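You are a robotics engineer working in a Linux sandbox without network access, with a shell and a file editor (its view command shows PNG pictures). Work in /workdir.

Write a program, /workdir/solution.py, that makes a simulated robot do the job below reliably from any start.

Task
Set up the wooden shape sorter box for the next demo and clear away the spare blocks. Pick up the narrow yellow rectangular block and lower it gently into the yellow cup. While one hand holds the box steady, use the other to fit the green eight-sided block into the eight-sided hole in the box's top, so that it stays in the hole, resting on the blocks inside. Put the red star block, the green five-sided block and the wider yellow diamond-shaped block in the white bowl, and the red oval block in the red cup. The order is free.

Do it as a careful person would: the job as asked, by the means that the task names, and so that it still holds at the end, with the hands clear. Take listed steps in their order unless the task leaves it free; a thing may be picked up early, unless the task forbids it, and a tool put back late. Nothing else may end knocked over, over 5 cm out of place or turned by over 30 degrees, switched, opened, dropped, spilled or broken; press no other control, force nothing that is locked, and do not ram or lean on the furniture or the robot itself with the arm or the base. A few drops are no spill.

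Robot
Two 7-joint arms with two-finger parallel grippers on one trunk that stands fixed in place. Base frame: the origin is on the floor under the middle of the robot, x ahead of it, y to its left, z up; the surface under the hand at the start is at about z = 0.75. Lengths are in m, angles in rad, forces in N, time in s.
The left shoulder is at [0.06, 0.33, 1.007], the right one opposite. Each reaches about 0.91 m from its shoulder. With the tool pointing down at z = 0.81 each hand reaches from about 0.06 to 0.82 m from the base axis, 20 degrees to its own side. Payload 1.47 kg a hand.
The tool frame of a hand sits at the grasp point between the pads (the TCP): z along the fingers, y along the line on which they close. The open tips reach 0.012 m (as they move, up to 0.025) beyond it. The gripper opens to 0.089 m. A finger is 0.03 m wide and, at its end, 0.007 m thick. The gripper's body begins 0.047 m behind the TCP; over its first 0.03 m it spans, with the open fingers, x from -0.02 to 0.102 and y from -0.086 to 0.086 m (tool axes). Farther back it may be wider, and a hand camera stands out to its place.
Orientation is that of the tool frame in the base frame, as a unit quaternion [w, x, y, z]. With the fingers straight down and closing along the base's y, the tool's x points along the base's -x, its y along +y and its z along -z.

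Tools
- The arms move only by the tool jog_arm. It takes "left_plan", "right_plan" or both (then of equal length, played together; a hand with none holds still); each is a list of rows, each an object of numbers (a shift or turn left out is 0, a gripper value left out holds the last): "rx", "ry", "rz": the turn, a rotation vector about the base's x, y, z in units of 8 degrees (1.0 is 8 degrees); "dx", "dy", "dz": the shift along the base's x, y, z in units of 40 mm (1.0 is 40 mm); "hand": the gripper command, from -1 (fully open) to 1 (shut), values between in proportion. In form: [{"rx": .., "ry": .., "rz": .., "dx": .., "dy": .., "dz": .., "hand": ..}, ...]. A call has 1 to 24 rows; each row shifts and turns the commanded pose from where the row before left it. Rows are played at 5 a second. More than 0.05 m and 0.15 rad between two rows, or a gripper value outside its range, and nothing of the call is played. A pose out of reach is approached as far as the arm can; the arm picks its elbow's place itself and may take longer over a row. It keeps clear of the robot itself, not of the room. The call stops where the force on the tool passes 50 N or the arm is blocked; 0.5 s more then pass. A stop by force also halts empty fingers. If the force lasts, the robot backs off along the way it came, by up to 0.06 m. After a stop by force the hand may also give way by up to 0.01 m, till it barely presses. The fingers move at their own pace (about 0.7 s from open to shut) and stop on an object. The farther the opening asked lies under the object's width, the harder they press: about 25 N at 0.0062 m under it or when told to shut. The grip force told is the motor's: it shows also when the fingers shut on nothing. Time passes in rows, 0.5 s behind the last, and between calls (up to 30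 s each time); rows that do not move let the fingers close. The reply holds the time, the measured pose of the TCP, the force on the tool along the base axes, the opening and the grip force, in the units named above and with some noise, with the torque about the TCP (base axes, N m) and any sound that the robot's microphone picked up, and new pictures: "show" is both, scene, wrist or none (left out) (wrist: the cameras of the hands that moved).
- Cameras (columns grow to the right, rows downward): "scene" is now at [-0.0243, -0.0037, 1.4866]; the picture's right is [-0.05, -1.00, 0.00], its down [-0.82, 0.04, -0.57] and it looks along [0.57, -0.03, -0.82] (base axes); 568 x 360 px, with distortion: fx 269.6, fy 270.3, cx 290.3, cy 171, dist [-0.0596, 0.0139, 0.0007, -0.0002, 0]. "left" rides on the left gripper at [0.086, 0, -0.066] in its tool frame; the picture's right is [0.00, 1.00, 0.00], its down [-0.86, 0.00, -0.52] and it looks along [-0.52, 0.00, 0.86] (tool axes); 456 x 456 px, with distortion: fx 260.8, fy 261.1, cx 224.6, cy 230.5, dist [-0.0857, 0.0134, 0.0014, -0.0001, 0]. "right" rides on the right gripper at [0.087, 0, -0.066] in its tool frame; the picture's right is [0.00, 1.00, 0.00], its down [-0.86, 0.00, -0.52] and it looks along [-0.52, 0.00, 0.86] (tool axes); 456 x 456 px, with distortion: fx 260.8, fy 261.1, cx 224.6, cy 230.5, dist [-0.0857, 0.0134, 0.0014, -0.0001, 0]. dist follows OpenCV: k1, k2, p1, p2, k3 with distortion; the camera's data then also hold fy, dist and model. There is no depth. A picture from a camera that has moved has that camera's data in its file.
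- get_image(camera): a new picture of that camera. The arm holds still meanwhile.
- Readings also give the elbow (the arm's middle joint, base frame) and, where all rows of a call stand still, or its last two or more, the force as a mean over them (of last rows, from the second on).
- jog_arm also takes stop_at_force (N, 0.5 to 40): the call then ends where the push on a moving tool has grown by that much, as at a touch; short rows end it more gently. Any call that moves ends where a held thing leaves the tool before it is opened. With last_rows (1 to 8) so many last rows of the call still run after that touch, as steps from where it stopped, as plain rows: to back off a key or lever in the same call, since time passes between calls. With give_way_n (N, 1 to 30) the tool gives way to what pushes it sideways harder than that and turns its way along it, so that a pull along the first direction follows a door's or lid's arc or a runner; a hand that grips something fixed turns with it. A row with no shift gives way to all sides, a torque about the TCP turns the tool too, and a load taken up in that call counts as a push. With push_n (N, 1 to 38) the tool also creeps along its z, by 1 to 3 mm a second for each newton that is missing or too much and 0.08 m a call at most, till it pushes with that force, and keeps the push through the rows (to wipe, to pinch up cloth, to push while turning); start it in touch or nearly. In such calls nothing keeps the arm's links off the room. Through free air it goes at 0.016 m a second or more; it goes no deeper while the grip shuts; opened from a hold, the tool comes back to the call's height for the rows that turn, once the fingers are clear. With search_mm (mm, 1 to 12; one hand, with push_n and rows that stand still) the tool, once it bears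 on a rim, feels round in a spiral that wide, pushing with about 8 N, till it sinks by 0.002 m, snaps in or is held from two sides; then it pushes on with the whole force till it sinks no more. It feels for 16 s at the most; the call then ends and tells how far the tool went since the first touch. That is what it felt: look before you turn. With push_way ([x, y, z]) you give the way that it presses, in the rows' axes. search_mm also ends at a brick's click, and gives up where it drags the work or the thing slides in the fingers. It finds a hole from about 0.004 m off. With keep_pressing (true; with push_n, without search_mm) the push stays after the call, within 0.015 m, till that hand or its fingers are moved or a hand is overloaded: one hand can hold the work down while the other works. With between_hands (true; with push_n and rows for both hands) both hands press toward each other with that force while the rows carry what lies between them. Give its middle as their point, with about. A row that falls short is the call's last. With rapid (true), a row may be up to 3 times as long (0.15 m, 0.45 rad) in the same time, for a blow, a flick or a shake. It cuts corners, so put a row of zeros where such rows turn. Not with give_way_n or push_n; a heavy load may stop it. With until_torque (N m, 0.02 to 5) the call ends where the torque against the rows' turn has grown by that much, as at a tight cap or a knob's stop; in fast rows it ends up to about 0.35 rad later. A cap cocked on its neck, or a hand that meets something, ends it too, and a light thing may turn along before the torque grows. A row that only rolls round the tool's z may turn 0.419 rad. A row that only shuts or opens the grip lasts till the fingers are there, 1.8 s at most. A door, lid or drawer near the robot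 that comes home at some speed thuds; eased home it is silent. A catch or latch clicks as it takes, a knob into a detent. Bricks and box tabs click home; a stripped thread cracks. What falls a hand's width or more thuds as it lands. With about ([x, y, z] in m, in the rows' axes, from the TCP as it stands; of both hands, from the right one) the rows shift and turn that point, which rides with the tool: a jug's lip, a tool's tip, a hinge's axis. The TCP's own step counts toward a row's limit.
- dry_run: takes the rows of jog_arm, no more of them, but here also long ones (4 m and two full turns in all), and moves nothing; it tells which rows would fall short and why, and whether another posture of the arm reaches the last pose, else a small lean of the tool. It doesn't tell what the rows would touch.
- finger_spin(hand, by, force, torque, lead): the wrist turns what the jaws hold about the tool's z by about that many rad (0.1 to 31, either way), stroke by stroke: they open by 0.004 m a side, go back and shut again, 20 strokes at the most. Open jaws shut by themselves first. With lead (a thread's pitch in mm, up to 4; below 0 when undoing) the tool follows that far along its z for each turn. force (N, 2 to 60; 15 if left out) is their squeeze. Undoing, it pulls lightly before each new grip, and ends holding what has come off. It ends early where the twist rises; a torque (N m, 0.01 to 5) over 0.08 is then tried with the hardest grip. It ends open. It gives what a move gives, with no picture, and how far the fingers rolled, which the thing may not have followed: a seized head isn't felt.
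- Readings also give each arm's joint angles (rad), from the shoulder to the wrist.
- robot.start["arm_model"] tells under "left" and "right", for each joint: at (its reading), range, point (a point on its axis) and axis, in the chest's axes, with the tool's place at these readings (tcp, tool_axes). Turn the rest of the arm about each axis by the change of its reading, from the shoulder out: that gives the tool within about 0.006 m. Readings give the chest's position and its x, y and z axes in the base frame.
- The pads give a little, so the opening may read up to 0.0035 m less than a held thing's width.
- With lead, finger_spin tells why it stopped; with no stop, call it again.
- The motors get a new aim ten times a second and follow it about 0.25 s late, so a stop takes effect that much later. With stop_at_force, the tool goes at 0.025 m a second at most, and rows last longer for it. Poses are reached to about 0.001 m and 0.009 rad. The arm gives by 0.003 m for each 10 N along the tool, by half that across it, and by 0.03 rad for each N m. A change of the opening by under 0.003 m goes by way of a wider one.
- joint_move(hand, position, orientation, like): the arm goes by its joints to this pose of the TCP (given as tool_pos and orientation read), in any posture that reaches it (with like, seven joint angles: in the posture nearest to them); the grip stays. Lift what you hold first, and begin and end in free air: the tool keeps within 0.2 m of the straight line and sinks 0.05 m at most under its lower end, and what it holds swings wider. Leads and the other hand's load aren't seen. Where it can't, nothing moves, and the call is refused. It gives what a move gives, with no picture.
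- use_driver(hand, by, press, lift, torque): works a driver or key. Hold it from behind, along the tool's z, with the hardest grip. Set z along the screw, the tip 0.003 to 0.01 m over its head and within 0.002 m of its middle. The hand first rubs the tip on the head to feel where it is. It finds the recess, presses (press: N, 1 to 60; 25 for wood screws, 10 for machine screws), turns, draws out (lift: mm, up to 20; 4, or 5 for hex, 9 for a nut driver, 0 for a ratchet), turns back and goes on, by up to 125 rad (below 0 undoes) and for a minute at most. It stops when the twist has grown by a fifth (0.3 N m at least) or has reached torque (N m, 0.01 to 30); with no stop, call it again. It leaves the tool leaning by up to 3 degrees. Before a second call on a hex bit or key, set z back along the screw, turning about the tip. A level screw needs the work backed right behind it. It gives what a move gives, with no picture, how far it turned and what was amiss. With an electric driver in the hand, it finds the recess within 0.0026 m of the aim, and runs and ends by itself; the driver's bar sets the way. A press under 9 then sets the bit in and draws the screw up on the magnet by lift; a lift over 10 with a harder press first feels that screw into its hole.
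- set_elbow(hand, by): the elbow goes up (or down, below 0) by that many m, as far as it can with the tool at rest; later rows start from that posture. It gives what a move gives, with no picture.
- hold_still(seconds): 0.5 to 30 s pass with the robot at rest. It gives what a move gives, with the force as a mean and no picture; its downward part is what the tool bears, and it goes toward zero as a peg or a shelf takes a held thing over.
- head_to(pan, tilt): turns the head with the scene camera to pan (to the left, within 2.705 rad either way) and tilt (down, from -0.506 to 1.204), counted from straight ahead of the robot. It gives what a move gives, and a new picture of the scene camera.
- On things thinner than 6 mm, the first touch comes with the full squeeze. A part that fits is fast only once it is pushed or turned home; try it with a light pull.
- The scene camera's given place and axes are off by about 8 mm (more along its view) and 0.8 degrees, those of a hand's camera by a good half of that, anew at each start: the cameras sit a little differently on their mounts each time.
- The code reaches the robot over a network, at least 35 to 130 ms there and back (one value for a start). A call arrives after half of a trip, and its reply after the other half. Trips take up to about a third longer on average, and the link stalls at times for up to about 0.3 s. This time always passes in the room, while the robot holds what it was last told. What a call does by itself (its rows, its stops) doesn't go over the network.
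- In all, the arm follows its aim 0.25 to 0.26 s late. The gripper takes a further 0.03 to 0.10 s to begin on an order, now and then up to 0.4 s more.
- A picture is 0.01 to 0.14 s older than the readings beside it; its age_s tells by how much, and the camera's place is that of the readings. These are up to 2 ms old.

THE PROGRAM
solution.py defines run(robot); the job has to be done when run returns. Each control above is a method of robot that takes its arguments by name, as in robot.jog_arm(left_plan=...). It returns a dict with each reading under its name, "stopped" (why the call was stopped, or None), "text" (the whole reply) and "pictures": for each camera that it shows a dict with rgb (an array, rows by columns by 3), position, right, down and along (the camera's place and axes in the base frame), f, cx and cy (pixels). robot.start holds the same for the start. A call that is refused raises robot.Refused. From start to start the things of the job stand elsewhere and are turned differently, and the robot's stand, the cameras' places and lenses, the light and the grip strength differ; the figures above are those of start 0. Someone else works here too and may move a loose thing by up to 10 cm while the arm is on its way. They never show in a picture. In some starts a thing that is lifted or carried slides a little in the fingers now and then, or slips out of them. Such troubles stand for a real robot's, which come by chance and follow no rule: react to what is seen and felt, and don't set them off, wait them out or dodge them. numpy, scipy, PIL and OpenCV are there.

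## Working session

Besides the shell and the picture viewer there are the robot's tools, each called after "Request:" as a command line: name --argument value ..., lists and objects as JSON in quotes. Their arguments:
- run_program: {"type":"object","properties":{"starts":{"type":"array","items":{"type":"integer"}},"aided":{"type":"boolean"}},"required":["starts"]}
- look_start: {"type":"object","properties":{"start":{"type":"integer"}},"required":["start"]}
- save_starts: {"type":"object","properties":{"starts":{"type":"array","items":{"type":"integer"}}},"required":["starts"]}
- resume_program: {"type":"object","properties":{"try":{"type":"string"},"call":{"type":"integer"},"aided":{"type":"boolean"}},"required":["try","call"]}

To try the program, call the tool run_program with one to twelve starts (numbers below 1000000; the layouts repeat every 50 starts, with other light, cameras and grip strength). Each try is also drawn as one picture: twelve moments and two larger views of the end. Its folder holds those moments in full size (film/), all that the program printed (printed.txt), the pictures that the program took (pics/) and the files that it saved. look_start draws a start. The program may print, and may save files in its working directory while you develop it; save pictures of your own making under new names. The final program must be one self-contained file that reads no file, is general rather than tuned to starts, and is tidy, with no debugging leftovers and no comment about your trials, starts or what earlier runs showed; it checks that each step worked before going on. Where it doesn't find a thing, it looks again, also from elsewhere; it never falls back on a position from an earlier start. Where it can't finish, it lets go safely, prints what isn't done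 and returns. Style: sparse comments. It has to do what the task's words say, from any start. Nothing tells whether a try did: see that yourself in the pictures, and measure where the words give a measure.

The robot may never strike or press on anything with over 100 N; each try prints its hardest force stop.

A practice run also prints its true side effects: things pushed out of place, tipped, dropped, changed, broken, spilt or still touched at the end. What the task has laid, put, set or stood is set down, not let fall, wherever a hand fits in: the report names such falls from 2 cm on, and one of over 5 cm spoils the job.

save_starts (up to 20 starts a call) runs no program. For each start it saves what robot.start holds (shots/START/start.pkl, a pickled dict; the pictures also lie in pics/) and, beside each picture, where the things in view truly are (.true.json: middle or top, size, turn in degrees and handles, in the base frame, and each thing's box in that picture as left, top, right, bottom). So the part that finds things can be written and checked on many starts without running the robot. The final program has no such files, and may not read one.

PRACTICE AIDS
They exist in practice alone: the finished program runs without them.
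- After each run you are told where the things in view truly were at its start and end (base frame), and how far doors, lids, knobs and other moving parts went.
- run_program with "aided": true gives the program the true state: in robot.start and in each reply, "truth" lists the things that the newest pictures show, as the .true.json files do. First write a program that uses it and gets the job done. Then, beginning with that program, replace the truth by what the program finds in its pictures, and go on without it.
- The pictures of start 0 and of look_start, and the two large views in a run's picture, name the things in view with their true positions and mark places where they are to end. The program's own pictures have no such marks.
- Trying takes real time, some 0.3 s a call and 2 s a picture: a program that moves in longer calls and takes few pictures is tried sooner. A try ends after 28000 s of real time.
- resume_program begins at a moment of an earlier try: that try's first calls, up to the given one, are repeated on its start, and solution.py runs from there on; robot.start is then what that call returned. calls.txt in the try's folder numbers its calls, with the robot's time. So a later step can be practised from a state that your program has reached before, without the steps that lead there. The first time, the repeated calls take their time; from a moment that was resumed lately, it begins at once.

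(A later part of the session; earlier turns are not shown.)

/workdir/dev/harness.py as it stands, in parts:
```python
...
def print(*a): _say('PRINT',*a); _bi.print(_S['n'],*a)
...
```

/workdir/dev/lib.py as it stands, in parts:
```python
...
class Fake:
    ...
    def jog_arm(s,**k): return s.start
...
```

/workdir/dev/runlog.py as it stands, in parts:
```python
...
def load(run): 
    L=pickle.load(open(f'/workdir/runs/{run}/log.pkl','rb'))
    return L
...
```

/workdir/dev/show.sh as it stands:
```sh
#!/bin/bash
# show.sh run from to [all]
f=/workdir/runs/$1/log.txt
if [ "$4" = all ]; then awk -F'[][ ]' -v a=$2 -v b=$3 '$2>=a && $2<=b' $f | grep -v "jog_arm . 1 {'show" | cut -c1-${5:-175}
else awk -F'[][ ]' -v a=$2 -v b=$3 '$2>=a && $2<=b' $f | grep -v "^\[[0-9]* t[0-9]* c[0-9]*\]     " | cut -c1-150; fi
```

```bash
cd /workdir; dev/show.sh 010_start4 21 46 all 200; echo; dev/show.sh 010_start8 21 46 all 200
```

```text
[21 t54 c12]   see 6 box [0.536 0.146 0.822] s0.87 sp6 ERR [-1.2  2.5  0.5] -1 tilt 0/0
[21 t54 c12]   see 6 yellow cup [ 0.678 -0.009  0.78 ] s1.02 sp9 ERR [-2.1  4.2]
[21 t54 c12]   see 6 rectangle [0.501 0.183 0.913] s0.58 sp4 ERR [-0.7  1.6  0. ] -0 tilt 0/0
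[21 t54 c12]   see 6 oval [ 0.427 -0.109  0.77 ] s0.78 sp10 ERR [-0.5  6.3  0. ] 2 tilt 0/0
[21 t54 c12]   see 6 diamond [0.327 0.036 0.77 ] s0.64 sp9 ERR [0.5 4.7 0. ] -1 tilt 0/0
[21 t54 c12]   see 6 star [0.417 0.123 0.77 ] s0.58 sp7 ERR [-0.   3.3  0. ] -2 tilt 0/0
[21 t54 c12]   see 6 octagon [0.655 0.244 0.77 ] s0.56 sp7 ERR [-1.   2.1  0. ] -4 tilt 0/0
[21 t54 c15]  grasp rectangle right [0.501 0.182 0.941 1.248 0.032 0.095] cost 2.5 direct True w 0.023
[21 t54 c15]  travel right [0.501 0.182 0.971 1.248 0.032 0.095]
[22 t60 c15]     jog_arm r 3   pos [0.5015, 0.1826, 0.9714] f [-0.1, 0.2, 0.2] w 0.0388 0.2 J [ 0.6  0.7  0.4  1.1 -0.3  1.3 -0.3] el 1.1939 
[23 t61 c15]   see 7 box [0.536 0.146 0.822] s0.90 sp5 ERR [-1.2  2.1  0.5] -1 tilt 0/0
[23 t61 c15]   see 7 yellow cup [ 0.678 -0.009  0.78 ] s1.02 sp8 ERR [-2.3  4. ]
[23 t61 c15]   see 7 rectangle [0.501 0.182 0.913] s0.60 sp3 ERR [-0.6  0.9  0. ] -0 tilt 0/0
[23 t61 c15]   see 7 oval [ 0.427 -0.107  0.77 ] s0.79 sp9 ERR [0.1 7.5 0. ] 3 tilt 0/0
[23 t61 c15]   see 7 octagon [0.655 0.243 0.77 ] s0.57 sp6 ERR [-0.7  1.4  0. ] -4 tilt 0/0
[23 t61 c15]  grasp rectangle right [0.501 0.181 0.941 1.254 0.031 0.095] cost 2.5 direct True w 0.023
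[24 t62 c15]     jog_arm r 2   pos [0.5003, 0.1812, 0.9636] f [0.4, -0.1, 0.3] w 0.0388 0.0 J [ 0.6  0.7  0.4  1.1 -0.3  1.3 -0.3] el 1.1967 
[25 t64 c15]     jog_arm r 6 {'stop_at_force': 5}  pos [0.5008, 0.1805, 0.9409] f [1.0, 0.3, -0.2] w 0.0388 0.1 J [ 0.6  0.7  0.4  1.2 -0.3  1.2 -0.3] el 1.1942 
[25 t64 c15]  lower (5,) False miss [-0.3 -0.6 -0.5  3.9 -1.  -3.9]
[26 t65 c15]     jog_arm r 1  {'hand': 1.0} pos [0.5007, 0.1806, 0.9409] f [0.6, 0.1, 0.3] w 0.0242 27.4 J [ 0.6  0.7  0.4  1.2 -0.3  1.2 -0.3] el 1.1942 
[27 t66 c15]     jog_arm r 1   pos [0.5007, 0.1806, 0.9409] f [0.2, 0.0, -0.8] w 0.0242 28.1 J [ 0.6  0.7  0.4  1.2 -0.3  1.2 -0.3] el 1.1942 
[28 t66 c16]   fit  8 s0.51 moved [-1.5 -1.   1.2] [ 0.2  1.7 -0.7]
[28 t66 c16]   held rectangle [0.5   0.182 0.913] s0.00 sp3 ERR [-0.7  1.   0. ] 1 tilt 2/0 [-1.231  0.025  1.237]
[28 t66 c16]   see 8 box [0.536 0.146 0.822] s0.95 sp5 ERR [-1.4  1.8  0.5] -1 tilt 0/0
[28 t66 c16]   see 8 yellow cup [ 0.677 -0.009  0.78 ] s1.01 sp8 ERR [-2.9  4.2]
[28 t66 c16]   see 8 oval [ 0.427 -0.107  0.77 ] s0.76 sp9 ERR [0.2 8.1 0. ] 3 tilt 0/0
[28 t66 c16]   see 8 diamond [0.327 0.035 0.77 ] s0.60 sp8 ERR [0.3 3.8 0. ] 0 tilt 0/0
[28 t66 c16]   see 8 octagon [0.655 0.243 0.77 ] s0.56 sp6 ERR [-0.8  1.2  0. ] -3 tilt 0/0
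[29 t69 c16]     jog_arm r 4   pos [0.5009, 0.1804, 1.0019] f [0.0, 0.5, -0.5] w 0.0242 27.7 J [ 0.6  0.7  0.4  1.  -0.3  1.4 -0.3] el 1.1931 
[29 t69 c16] == set_down ['yellow cup']
[29 t69 c16]  travel right [ 0.677 -0.01   0.921  0.515  0.058  0.03 ]
[30 t72 c16]     jog_arm r 14   pos [0.6782, -0.0087, 0.9192] f [-0.1, 0.2, -0.5] w 0.0242 28.3 J [ 0.4  0.9  0.2  1.  -0.2  1.3  0. ] el 1.1635 
[31 t73 c17]   fit  9 s0.57 moved [-0.7  0.3  0.4] [-0.8 -2.8  0.6]
[31 t73 c17]   held rectangle [ 0.677 -0.008  0.891] s0.00 sp3 ERR [ 0.4  0.7 -0.8] -1 tilt 3/2 [-1.231  0.025  1.237]
[31 t73 c17]   see 9 yellow cup [ 0.68  -0.011  0.78 ] s1.00 sp5 ERR [0.3 1.7]
[31 t73 c17]   see 9 red cup [ 0.627 -0.259  0.781] s1.04 sp8 ERR [0.6 4.5]
[31 t73 c17]  travel right [ 0.681 -0.011  0.879  0.525  0.093  0.066]
[32 t75 c17]     jog_arm r 3   pos [0.6792, -0.0119, 0.8795] f [-0.1, 0.2, 0.2] w 0.0242 27.8 J [ 0.3  0.8  0.2  1.2 -0.2  1.1  0. ] el 1.1709 
[33 t76 c17]   fit  10 s0.51 moved [ 0.3 -0.5  0.1] [ 1.1  0.1 -0.8]
[33 t76 c17]   held rectangle [ 0.68  -0.01   0.852] s0.00 sp3 ERR [ 0.1  1.  -0.4] 1 tilt 1/1 [-1.231  0.025  1.237]
[33 t76 c18]   see 10 yellow cup [ 0.68  -0.011  0.78 ] s0.96 sp4 ERR [0.4 1.6]
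[33 t76 c18]   see 10 red cup [ 0.627 -0.259  0.781] s1.01 sp7 ERR [0.7 4.7]
[34 t77 c18]     jog_arm r 3   pos [0.6817, -0.0112, 0.8654] f [0.4, -0.8, -1.1] w 0.0242 27.7 J [ 0.3  0.8  0.2  1.2 -0.2  1.1  0.1] el 1.1645 
[35 t80 c18]     jog_arm r 12 {'stop_at_force': 4}  pos [0.6816, -0.0121, 0.8108] f [0.0, 0.2, -0.5] w 0.0242 28.1 J [ 0.3  0.9  0.2  1.2 -0.2  1.   0.1] el 1.1494 
[35 t80 c18]  lower (4,) False miss [ 0.6 -0.7  0.4 -2.2  1.2 -3.3]
[36 t82 c18]     jog_arm r 12 {'stop_at_force': 3}  pos [0.68, -0.0115, 0.8021] f [0.6, -0.5, 0.7] w 0.0242 27.4 J [ 0.3  0.9  0.2  1.2 -0.2  0.9  0.1] el 1.147 STOP stopped in row 7 (right hand): the
[36 t82 c18]       text: stopped in row 7 (right hand): the force on the tool changed by as much as was asked; the commanded pose now lies on the row's line, as far along as the tool got
[37 t83 c18]     hold_still r 0 {'seconds': 0.5}  pos [0.68, -0.0115, 0.8021] f [0.2, 0.1, 0.1] w 0.0242 27.7 J [ 0.3  0.9  0.2  1.2 -0.2  0.9  0.1] el 1.147 
[37 t83 c18]  lower (3, 0.0015) True miss [-1.  -0.1  7.7 -2.2 -0.2 -5.7]
[38 t84 c18]     jog_arm r 1  {'hand': 0.3213483146067415} pos [0.6801, -0.0115, 0.8021] f [-0.7, -0.3, -0.6] w 0.0295 0.0 J [ 0.3  0.9  0.2  1.2 -0.2  0.9  0.1] el 1.147 
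[39 t85 c18]     jog_arm r 1   pos [0.6801, -0.0115, 0.8021] f [0.8, -0.8, 0.2] w 0.0295 0.0 J [ 0.3  0.9  0.2  1.2 -0.2  0.9  0.1] el 1.147 
[40 t87 c18]     jog_arm r 6   pos [0.6801, -0.0111, 0.8863] f [-0.1, 0.1, -0.4] w 0.0295 0.0 J [ 0.3  0.8  0.2  1.1 -0.2  1.1  0.1] el 1.1703 
[40 t87 c18]  travel right [ 0.627 -0.039  0.949  0.474  0.267  0.137]
[41 t89 c18]     jog_arm r 6   pos [0.6256, -0.0389, 0.9498] f [0.2, -0.1, 0.6] w 0.0295 0.1 J [ 0.3  0.4  0.3  1.7 -0.1  0.8  0.1] el 1.2622 
[42 t90 c18]   see 11 yellow cup LOST
[42 t90 c18]   see 11 red cup [ 0.627 -0.26   0.781] s1.02 sp7 ERR [0.6 3.5]
[42 t90 c18]  travel right [ 0.627 -0.039  1.05   0.474  0.267  0.137]
[43 t92 c18]     jog_arm r 4   pos [0.6267, -0.0382, 1.0506] f [1.2, 0.0, -0.2] w 0.0295 0.0 J [ 0.3  0.3  0.3  1.5 -0.1  1.   0.1] el 1.2701 
[44 t92 c19]   see 12 red cup [ 0.627 -0.26   0.781] s1.04 sp9
[44 t92 c19]  travel right [ 0.745 -0.035  1.05   0.407  0.331  0.142]
[45 t94 c19]     jog_arm r 6   pos [0.747, -0.0377, 1.0494] f [-0.4, 1.2, -0.4] w 0.0296 0.1 J [ 0.3  0.8  0.2  0.8 -0.2  1.2  0. ] el 1.1727 
[46 t95 c19]   see 13 red cup [ 0.628 -0.26   0.781] s0.93 sp9
[46 t95 c19]   see 13 pentagon LOST
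[46 t95 c19]  travel right [0.568 0.064 1.05  0.66  0.237 0.184]

[21 t57 c10]     jog_arm l 1   pos [0.7535, 0.2397, 1.0257] f [-0.6, -0.5, 0.2] w 0.0386 0.0 J [ 0.2  0.6  0.1  1.1 -0.4  1.2  1.1] el 1.2088 
[22 t58 c11]   see 6 box [0.77  0.194 0.822] s0.85 sp6 ERR [-0.5 -0.2  0.5] -0 tilt 0/0
[22 t58 c11]   see 6 yellow cup [0.796 0.016 0.78 ] s0.99 sp9 ERR [-0.7 -0.8]
[22 t58 c11]   see 6 rectangle [0.758 0.243 0.913] s0.53 sp4 ERR [0.5 0.3 0. ] -0 tilt 0/0
[22 t58 c11]   see 6 octagon [0.406 0.328 0.77 ] s0.56 sp10 ERR [-1.  -1.9  0. ] 12 tilt 0/0
[22 t58 c12]  grasp rectangle left [0.756 0.241 0.941 0.712 0.318 0.274] cost 6.5 direct True w 0.023
[22 t58 c12]  travel left [0.756 0.241 0.971 0.712 0.318 0.274]
[23 t60 c12]     jog_arm l 3   pos [0.7554, 0.2412, 0.9699] f [0.0, 0.4, -0.2] w 0.0386 0.1 J [ 0.2  0.6  0.1  1.2 -0.5  1.1  1.1] el 1.2141 
[24 t61 c12]   see 7 box [0.77  0.194 0.822] s0.79 sp5 ERR [-0.3 -0.3  0.5] -0 tilt 0/0
[24 t61 c12]   see 7 yellow cup [0.796 0.017 0.78 ] s0.99 sp8 ERR [-1. -0.]
[24 t61 c12]   see 7 rectangle [0.759 0.244 0.913] s0.68 sp3 ERR [0.7 0.5 0. ] -0 tilt 0/0
[24 t61 c12]  grasp rectangle left [0.756 0.241 0.941 0.71  0.319 0.274] cost 6.5 direct True w 0.023
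[25 t63 c12]     jog_arm l 2   pos [0.757, 0.241, 0.9626] f [-0.3, -0.7, 0.2] w 0.0386 0.0 J [ 0.2  0.6  0.1  1.3 -0.5  1.   1.1] el 1.2101 
[26 t64 c12]     jog_arm l 6 {'stop_at_force': 5}  pos [0.7558, 0.2417, 0.9405] f [0.2, -1.3, 0.5] w 0.0386 0.0 J [ 0.2  0.7  0.1  1.3 -0.5  1.   1.2] el 1.2051 
[26 t64 c12]  lower (5,) False miss [-0.3  0.4 -0.2  2.4 -8.   0.9]
[27 t65 c12]     jog_arm l 1  {'hand': 1.0} pos [0.7558, 0.2417, 0.9409] f [-0.5, 0.4, 1.2] w 0.024 27.8 J [ 0.2  0.7  0.1  1.3 -0.5  1.   1.2] el 1.2051 
[28 t66 c12]     jog_arm l 1   pos [0.7558, 0.2417, 0.9409] f [0.7, -0.2, 1.2] w 0.024 27.6 J [ 0.2  0.7  0.1  1.3 -0.5  1.   1.2] el 1.2051 
[29 t67 c12]   fit  8 s0.64 moved [-0.2 -0.7  0.6] [-0.1 -0.9 -0.4]
[29 t67 c12]   held rectangle [0.758 0.244 0.913] s0.00 sp3 ERR [0.4 0.2 0. ] 0 tilt 1/0 [-0.478  0.005  0.475]
[29 t67 c13]   see 8 box [0.77  0.194 0.822] s0.93 sp5 ERR [-0.2 -0.   0.5] -0 tilt 0/0
[30 t69 c13]     jog_arm l 4   pos [0.7557, 0.2415, 1.0001] f [0.4, 0.0, -0.1] w 0.024 28.2 J [ 0.2  0.6  0.1  1.2 -0.4  1.1  1.1] el 1.2117 
[30 t69 c13] == set_down ['yellow cup']
[30 t69 c13]  travel left [ 0.794  0.018  0.921 -0.265  0.417 -0.104]
[31 t72 c13]     jog_arm l 14   pos [0.7947, 0.0182, 0.9212] f [-0.1, 0.6, -1.1] w 0.024 28.0 J [ 0.3  1.   0.3  0.8 -0.4  0.9  0.3] el 1.1166 
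[32 t73 c13]   fit  9 s0.61 moved [-0.3 -0.2 -0.5] [0.4 0.5 0.5]
[32 t73 c13]   held rectangle [0.798 0.017 0.895] s0.00 sp3 ERR [0.3 0.4 0.6] -1 tilt 1/1 [-0.478  0.005  0.475]
[32 t73 c13]   see 9 yellow cup [0.797 0.018 0.78 ] s0.97 sp5 ERR [-0.2  0.5]
[32 t73 c13]   see 9 oval [ 0.65  -0.104  0.77 ] s0.78 sp7 ERR [-0.9  0.2  0. ] 2 tilt 0/0
[32 t73 c13]  travel left [ 0.795  0.018  0.879 -0.257  0.408 -0.109]
[33 t75 c13]     jog_arm l 3   pos [0.7953, 0.0178, 0.8771] f [-0.6, -0.3, -0.5] w 0.024 28.1 J [ 0.3  1.1  0.3  0.8 -0.4  0.9  0.3] el 1.1035 
[34 t76 c14]   fit  10 s0.60 moved [ 0.2  0.  -0. ] [ 0.2  0.1 -0.1]
[34 t76 c14]   held rectangle [0.799 0.017 0.85 ] s0.00 sp3 ERR [0.6 0.6 0.8] 0 tilt 0/0 [-0.478  0.005  0.475]
[34 t76 c14]   see 10 yellow cup [0.797 0.017 0.78 ] s0.94 sp4 ERR [-0.1  0.4]
[35 t78 c14]     jog_arm l 3   pos [0.7959, 0.0186, 0.8643] f [0.9, 0.0, 0.0] w 0.024 27.6 J [ 0.3  1.1  0.3  0.8 -0.4  0.8  0.3] el 1.0976 
[36 t81 c14]     jog_arm l 12 {'stop_at_force': 4}  pos [0.7956, 0.0191, 0.8098] f [0.3, 0.5, 0.5] w 0.024 27.7 J [ 0.3  1.2  0.3  0.9 -0.5  0.8  0.4] el 1.0819 
[36 t81 c14]  lower (4,) False miss [ 0.1  0.9  0.3  1.2 -1.2  0.7]
[37 t83 c14]     jog_arm l 12 {'stop_at_force': 3}  pos [0.7959, 0.0181, 0.8018] f [0.0, 0.1, 0.7] w 0.024 27.8 J [ 0.3  1.2  0.3  0.9 -0.5  0.7  0.4] el 1.0765 STOP stopped in row 7 (left hand): the 
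[37 t83 c14]       text: stopped in row 7 (left hand): the force on the tool changed by as much as was asked; the commanded pose now lies on the row's line, as far along as the tool got
[38 t84 c14]     hold_still r 0 {'seconds': 0.5}  pos [0.2792, -0.4989, 1.1011] f [0.1, -0.2, -0.7] w 0.0886 0.0 J [-0.1 -0.7 -0.4  2.2 -0.3  1.6  0.2] el 1.2546 
[38 t84 c14]  lower (3, 0.0015) True miss [ 0.4 -0.1  8.3  1.2 -1.2  0.7]
[39 t85 c14]     jog_arm l 1  {'hand': 0.3258426966292134} pos [0.7958, 0.018, 0.8017] f [-0.1, 0.3, 0.1] w 0.0283 0.1 J [ 0.3  1.2  0.3  0.9 -0.5  0.7  0.4] el 1.0765 
[40 t86 c14]     jog_arm l 1   pos [0.7958, 0.0181, 0.8017] f [-0.2, 1.0, 0.4] w 0.0283 0.0 J [ 0.3  1.2  0.3  0.9 -0.5  0.7  0.4] el 1.0765 
[41 t87 c14]     jog_arm l 6   pos [0.7954, 0.0183, 0.8863] f [-0.7, -0.2, -0.2] w 0.0283 0.1 J [ 0.3  1.1  0.3  0.8 -0.4  0.9  0.3] el 1.1024 
[41 t87 c14]  travel left [ 0.742  0.041  0.949 -0.401  0.276 -0.117]
[42 t89 c14]     jog_arm l 6   pos [0.7422, 0.0406, 0.9481] f [-0.4, -0.1, -0.4] w 0.0283 0.0 J [ 0.2  0.8  0.4  1.  -0.4  1.   0.2] el 1.1728 
[43 t90 c14]   see 11 box [0.769 0.194 0.822] s0.85 sp6 ERR [-0.7 -0.3  0.5] -1 tilt 0/0
[43 t90 c14]   see 11 yellow cup LOST
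[43 t90 c14]   see 11 oval [ 0.65  -0.104  0.77 ] s0.77 sp7 ERR [-0.7  0.4  0. ] 1 tilt 0/0
[43 t90 c14]   see 11 star [0.457 0.166 0.77 ] s0.50 sp9 ERR [-3.   0.7  0. ] -0 tilt 0/0
[43 t90 c14]  travel left [ 0.742  0.041  1.05  -0.401  0.313 -0.133]
[44 t92 c14]     jog_arm l 4   pos [0.7418, 0.0401, 1.05] f [0.9, -1.2, -0.7] w 0.0283 0.2 J [ 0.2  0.8  0.4  0.8 -0.3  1.3  0.1] el 1.1718 
[45 t93 c15]   see 12 red cup [ 0.712 -0.246  0.781] s1.00 sp9 ERR [-0.6  1.6]
[45 t93 c15]   see 12 star LOST
[45 t93 c15]  travel left [ 0.745  0.041  1.05  -0.4    0.313 -0.132]
[46 t94 c15]     jog_arm l 2   pos [0.7445, 0.0408, 1.0504] f [-0.1, -0.2, -0.3] w 0.0283 0.0 J [ 0.2  0.8  0.4  0.7 -0.3  1.3  0.1] el 1.1663 
```

View /workdir/runs/010_start4/film.png

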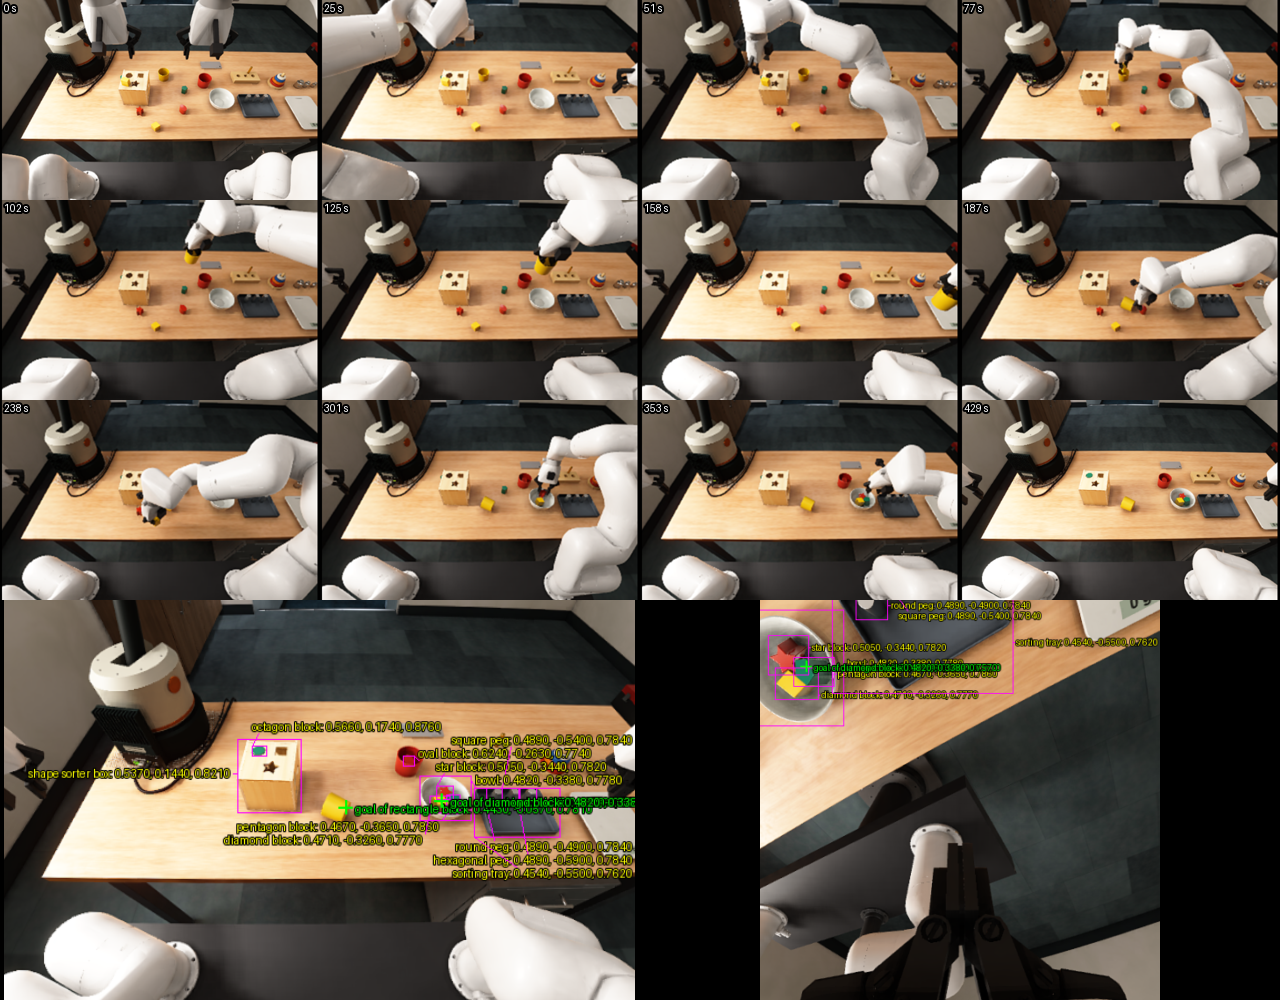

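```bash
cd /workdir && grep -h -A1 "True miss" runs/010_start*/log.txt runs/009_start*/log.txt | grep "'hand'" | awk '{print $0}' | sed -E "s/.*'hand': ([-0-9.]*)\} pos (\[[^]]*\]).* w ([0-9.]*) .*/\1 \2 \3/" | awk '{printf "%.4f %s %s\n",(1-$1)/2*0.089,$4,$5}' | paste - - - - - ; python - <<'E'
import json,glob
for t in json.load(open('/workdir/shots/4/pics/000_scene.true.json')):
    if not isinstance(t,dict): print(t); continue
    print({k:v for k,v in t.items() if k in('name','size','radius')})
E
cat > solution.py <<'E'
import numpy as np
def run(robot):
    s=robot.start
    h=min(('left','right'),key=lambda k:s[k+'_tool_pos'][2])
    def j(rows,**k): return robot.jog_arm(**{h+'_plan':rows},**k)
    def g(w):
        j([{'hand':1-2*w/0.089}]); return j([{'dz':0.0}]*2)
    w0=s[h+'_opening']; out=[]
    for up in (0,0.004,0.004,0.004):
        if up:
            g(w0+0.0032); j([{'dz':up/0.04},{'dz':0.0}])
        r=g(0.05); out.append((round(r[h+'_tool_pos'][2],4),r[h+'_opening'],r[h+'_grip_force']))
    print(w0,out)
E
grep -n "True miss" runs/010_start4/log.txt | head -3;  grep -n "True miss" runs/010_start7/log.txt | head -3
```

```text
0.0300 0.8023] 0.0299	0.0369 0.8027] 0.0368	0.0369 0.8111] 0.0368	0.0302 0.8021] 0.0295	0.0367 0.8028] 0.0363
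0.0369 0.8154] 0.0369	0.0299 0.804] 0.0298	0.0368 0.8031] 0.0369	0.0370 0.8101] 0.0367	0.0302 0.8017] 0.0293
0.0368 0.8001] 0.0368	0.0369 0.8104] 0.0366	0.0301 0.8034] 0.03	0.0370 0.8067] 0.0368	0.0369 0.8206] 0.037
0.0300 0.8017] 0.0283	0.0368 0.8036] 0.0369	0.0368 0.8108] 0.0366	0.0413 0.7996] 0.0412	0.0410 0.7985] 0.041
0.0413 0.8203] 0.0413	0.0299 0.8035] 0.03	0.0367 0.8029] 0.0368	0.0365 0.8091] 0.0359	0.0446 0.8124] 0.0444
0.0300 0.8024] 0.03	0.0365 0.8021] 0.0367	0.0368 0.8106] 0.0368	0.0302 0.804] 0.03	0.0367 0.8017] 0.0369
0.0370 0.8115] 0.0369	0.0414 0.8209] 0.0407	0.0302 0.8024] 0.0296	0.0369 0.8023] 0.0362	0.0368 0.8106] 0.0369
time_s
things
129:[37 t83 c18]  lower (3, 0.0015) True miss [-1.  -0.1  7.7 -2.2 -0.2 -5.7]
291:[103 t212 c35]  lower (3, 0.0015) True miss [-1.4  0.6  9.1 -0.9  0.1  0.4]
344:[128 t254 c41]  lower (3, 0.0015) True miss [ 0.6  0.   5.8 -5.4  0.9  2.2]
127:[38 t87 c16]  lower (3, 0.0015) True miss [ 1.   0.4 10.2 -0.1 -2.9  2. ]
186:[65 t139 c23]  lower (3, 0.0015) True miss [-0.8  0.4  8.9  2.2 -5.   3.1]
246:[90 t182 c29]  lower (3, 0.0015) True miss [0.8 0.2 6.2 0.8 1.7 2.2]
```

Request:
resume_program --try "010_start4" --call 37

```text
start 4: the program ran to its end; ended at 115 s after 17 calls; force stops 0; side effects: block rectangle is still touched; cup yellow is still touched; picture: runs/011_start4/film.png
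truly, at the start (base frame, m): rectangle block middle [0.502, 0.181, 0.913], turned 162.0 degrees; cup yellow top [0.68, -0.013, 0.754], turned 41.0 degrees; shape sorter box middle [0.537, 0.144, 0.821], turned 178.0 degrees; octagon block middle [0.656, 0.242, 0.77], turned 8.0 degrees; octagon hole top [0.566, 0.174, 0.886], turned 178.0 degrees; star block middle [0.415, 0.119, 0.77], turned 121.0 degrees; bowl top [0.481, -0.334, 0.757], turned -170.0 degrees; pentagon block middle [0.563, -0.135, 0.77], turned 101.0 degrees; diamond block middle [0.327, 0.031, 0.77], turned 83.0 degrees; oval block middle [0.427, -0.115, 0.77], turned 126.0 degrees; cup red top [0.626, -0.264, 0.754], turned 1.0 degrees; clover block middle [0.565, 0.183, 0.839], turned -92.0 degrees; sliding lid middle [0.598, 0.141, 0.829], slid to -0.0 (shut 0.0, open 0.12); hexagon block middle [0.565, 0.183, 0.805], turned 178.0 degrees
truly, at the end (base frame, m): rectangle block middle [0.682, -0.01, 0.776], turned 119.0 degrees; cup yellow top [0.681, -0.011, 0.756], turned 40.0 degrees; shape sorter box middle [0.537, 0.144, 0.821], turned 177.0 degrees; octagon block middle [0.656, 0.242, 0.77], turned 8.0 degrees; octagon hole top [0.566, 0.174, 0.886], turned 177.0 degrees; star block middle [0.415, 0.119, 0.77], turned 121.0 degrees; bowl top [0.481, -0.334, 0.757], turned -170.0 degrees; pentagon block middle [0.563, -0.135, 0.77], turned 101.0 degrees; diamond block middle [0.327, 0.031, 0.77], turned 83.0 degrees; oval block middle [0.427, -0.115, 0.77], turned 126.0 degrees; cup red top [0.626, -0.264, 0.754], turned 1.0 degrees; nesting cup middle [0.68, -0.011, 0.781], turned 40.0 degrees; trapezoid block middle [0.572, 0.1, 0.779], turned -3.0 degrees; sliding lid middle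 [0.598, 0.141, 0.829], slid to -0.0 (shut 0.0, open 0.12); clover block middle [0.565, 0.183, 0.839], turned -92.0 degrees; nesting cup middle [0.626, -0.264, 0.781], turned 1.0 degrees
truly, parts that move: sliding lid slides from 0 (shut) to 120 (open) mm: -0 at the start, -0 to -0 on the way, -0 at the end
0.024 [(0.8021, 0.0363, 0.1), (0.8062, 0.0413, 0.1), (0.8101, 0.0454, 0.0), (0.8134, 0.0491, 0.0)]
```

Request:
resume_program --try "010_start8" --call 38

```text
start 8: the program ran to its end; ended at 116 s after 17 calls; force stops 0; side effects: block rectangle is still touched; cup yellow is still touched; picture: runs/012_start8/film.png
truly, at the start (base frame, m): rectangle block middle [0.758, 0.243, 0.913], turned 131.0 degrees; cup yellow top [0.797, 0.017, 0.754], turned -93.0 degrees; shape sorter box middle [0.77, 0.194, 0.821], turned 147.0 degrees; octagon block middle [0.407, 0.33, 0.77], turned 110.0 degrees; octagon hole top [0.811, 0.205, 0.886], turned 147.0 degrees; star block middle [0.462, 0.164, 0.77], turned -129.0 degrees; bowl top [0.522, -0.369, 0.757], turned 81.0 degrees; pentagon block middle [0.593, -0.003, 0.77], turned 131.0 degrees; diamond block middle [0.456, 0.033, 0.77], turned 162.0 degrees; oval block middle [0.651, -0.104, 0.77], turned -133.0 degrees; cup red top [0.713, -0.248, 0.754], turned 147.0 degrees
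truly, at the end (base frame, m): rectangle block middle [0.798, 0.017, 0.775], turned 77.0 degrees; cup yellow top [0.795, 0.016, 0.755], turned -93.0 degrees; shape sorter box middle [0.77, 0.194, 0.821], turned 147.0 degrees; octagon block middle [0.407, 0.33, 0.77], turned 110.0 degrees; octagon hole top [0.811, 0.205, 0.886], turned 147.0 degrees; star block middle [0.462, 0.164, 0.77], turned -129.0 degrees; bowl top [0.522, -0.369, 0.757], turned 81.0 degrees; pentagon block middle [0.593, -0.003, 0.77], turned 131.0 degrees; diamond block middle [0.456, 0.033, 0.77], turned 162.0 degrees; oval block middle [0.651, -0.104, 0.77], turned -133.0 degrees; cup red top [0.713, -0.248, 0.754], turned 147.0 degrees; nesting cup middle [0.795, 0.017, 0.78], turned -93.0 degrees; trapezoid block middle [0.778, 0.138, 0.779], turned -33.0 degrees; sliding lid middle [0.821, 0.16, 0.829], slid to -0.0 (shut 0.0, open 0.12); clover block middle [0.814, 0.213, 0.839], turned -123.0 degrees; nesting cup middle [0.713, -0.248, 0.781], turned 147.0 degrees
truly, parts that move: sliding lid slides from 0 (shut) to 120 (open) mm: -0 at the start, -0 to -0 on the way, -0 at the end
0.024 [(0.8012, 0.0291, 0.2), (0.8058, 0.0287, 0.1), (0.8104, 0.0445, 0.0), (0.8136, 0.0496, 0.1)]
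```

```bash
cd /workdir && cat > solution.py <<'E'
import numpy as np
def run(robot):
    s=robot.start
    h=min(('left','right'),key=lambda k:s[k+'_tool_pos'][2])
    def j(rows,**k): return robot.jog_arm(**{h+'_plan':rows},**k)
    def g(w):
        j([{'hand':1-2*w/0.089}]); return j([{'dz':0.0}]*2)
    w0=s[h+'_opening']
    print('first',g(w0+0.0015)[h+'_opening'])
    j([{'dz':0.02/0.04},{'dz':0.0}]); 
    print('shut',g(0.018)[h+'_opening']); g(w0+0.003)
    j([{'dz':-0.007/0.04},{'dz':0.0}])
    for k in range(6):
        out=[]
        for w in (0.0305,0.034,0.0375,0.041,0.0445,0.048):
            r=g(w); out.append(round((w-r[h+'_opening'])*1000,1))
            if out[-1]>1.5: break
        print(round(r[h+'_tool_pos'][2],4),out)
        g(w0+0.002); j([{'dz':-0.0025/0.04},{'dz':0.0}])
E
```

```text
(no output)
```

Request:
resume_program --try "010_start4" --call 37

```text
start 4: the program ran to its end; ended at 158 s after 74 calls; force stops 0; side effects: none; picture: runs/013_start4/film.png
truly, at the start (base frame, m): rectangle block middle [0.502, 0.181, 0.913], turned 162.0 degrees; cup yellow top [0.68, -0.013, 0.754], turned 41.0 degrees; shape sorter box middle [0.537, 0.144, 0.821], turned 178.0 degrees; octagon block middle [0.656, 0.242, 0.77], turned 8.0 degrees; octagon hole top [0.566, 0.174, 0.886], turned 178.0 degrees; star block middle [0.415, 0.119, 0.77], turned 121.0 degrees; bowl top [0.481, -0.334, 0.757], turned -170.0 degrees; pentagon block middle [0.563, -0.135, 0.77], turned 101.0 degrees; diamond block middle [0.327, 0.031, 0.77], turned 83.0 degrees; oval block middle [0.427, -0.115, 0.77], turned 126.0 degrees; cup red top [0.626, -0.264, 0.754], turned 1.0 degrees; clover block middle [0.565, 0.183,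 0.839], turned -92.0 degrees; sliding lid middle [0.598, 0.141, 0.829], slid to -0.0 (shut 0.0, open 0.12); hexagon block middle [0.565, 0.183, 0.805], turned 178.0 degrees
truly, at the end (base frame, m): rectangle block middle [0.682, -0.01, 0.774], turned 119.0 degrees; cup yellow top [0.68, -0.011, 0.754], turned 41.0 degrees; shape sorter box middle [0.537, 0.144, 0.821], turned 177.0 degrees; octagon hole top [0.566, 0.174, 0.886], turned 177.0 degrees; star block middle [0.415, 0.119, 0.77], turned 121.0 degrees; bowl top [0.481, -0.334, 0.757], turned -170.0 degrees; pentagon block middle [0.563, -0.135, 0.77], turned 101.0 degrees; diamond block middle [0.327, 0.031, 0.77], turned 83.0 degrees; oval block middle [0.427, -0.115, 0.77], turned 126.0 degrees; cup red top [0.626, -0.264, 0.754], turned 1.0 degrees; nesting cup middle [0.68, -0.011, 0.78], turned 41.0 degrees; sliding lid middle [0.598, 0.141, 0.829], slid to -0.0 (shut 0.0, open 0.12); nesting cup middle [0.626, -0.264, 0.781], turned 1.0 degrees; mobile phone middle [0.804, -0.35, 0.754], turned -90.0 degrees; bowl middle [0.481, -0.334, 0.778], turned -170.0 degrees; power lead middle [0.764, 0.413, 0.746]
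truly, parts that move: sliding lid slides from 0 (shut) to 120 (open) mm: -0 at the start, -0 to -0 on the way, -0 at the end
first 0.0255
shut 0.0182
0.8148 [0.0, 0.3, 0.2, 0.0, 0.0, -0.2]
0.8122 [-0.3, 0.9, 1.1, 2.1]
0.8101 [0.6, 0.3, 0.7, 1.7]
0.8077 [0.0, 0.4, 1.1, 2.4]
0.806 [0.1, 0.1, 1.8]
0.803 [0.1, 0.6, 3.3]
```

Request:
resume_program --try "010_start8" --call 38

```text
start 8: the program ran to its end; ended at 183 s after 90 calls; force stops 0; side effects: none; picture: runs/014_start8/film.png
truly, at the start (base frame, m): rectangle block middle [0.758, 0.243, 0.913], turned 131.0 degrees; cup yellow top [0.797, 0.017, 0.754], turned -93.0 degrees; shape sorter box middle [0.77, 0.194, 0.821], turned 147.0 degrees; octagon block middle [0.407, 0.33, 0.77], turned 110.0 degrees; octagon hole top [0.811, 0.205, 0.886], turned 147.0 degrees; star block middle [0.462, 0.164, 0.77], turned -129.0 degrees; bowl top [0.522, -0.369, 0.757], turned 81.0 degrees; pentagon block middle [0.593, -0.003, 0.77], turned 131.0 degrees; diamond block middle [0.456, 0.033, 0.77], turned 162.0 degrees; oval block middle [0.651, -0.104, 0.77], turned -133.0 degrees; cup red top [0.713, -0.248, 0.754], turned 147.0 degrees
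truly, at the end (base frame, m): rectangle block middle [0.801, 0.015, 0.774], turned 75.0 degrees; cup yellow top [0.798, 0.017, 0.754], turned -102.0 degrees; shape sorter box middle [0.77, 0.194, 0.821], turned 147.0 degrees; octagon block middle [0.407, 0.33, 0.77], turned 110.0 degrees; star block middle [0.462, 0.164, 0.77], turned -129.0 degrees; bowl top [0.522, -0.369, 0.757], turned 81.0 degrees; pentagon block middle [0.593, -0.003, 0.77], turned 131.0 degrees; diamond block middle [0.456, 0.033, 0.77], turned 162.0 degrees; oval block middle [0.651, -0.104, 0.77], turned -133.0 degrees; nesting cup middle [0.798, 0.017, 0.78], turned -102.0 degrees; trapezoid block middle [0.778, 0.138, 0.779], turned -33.0 degrees; sliding lid middle [0.821, 0.16, 0.829], slid to -0.0 (shut 0.0, open 0.12); nesting cup middle [0.713, -0.248, 0.781], turned 147.0 degrees; mobile phone middle [0.85, -0.378, 0.754], turned -90.0 degrees; power lead middle [0.864, 0.413, 0.746]; round peg middle [0.535, -0.518, 0.784], turned -90.0 degrees
truly, parts that move: sliding lid slides from 0 (shut) to 120 (open) mm: -0 at the start, -0 to -0 on the way, -0 at the end
first 0.024
shut 0.0176
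0.8219 [0.3, 0.2, 0.8, 0.6, 0.1, -0.2]
0.8222 [-0.3, 0.0, 0.5, 0.3, -0.2, 0.3]
0.8221 [0.0, 0.4, 0.6, 0.6, 0.7, -0.1]
0.8215 [0.2, 0.2, 0.9, 0.3, 0.9, 0.4]
0.8216 [-0.3, 0.3, 0.6, 0.5, 0.5, 0.0]
0.8036 [1.0, 4.5]
```

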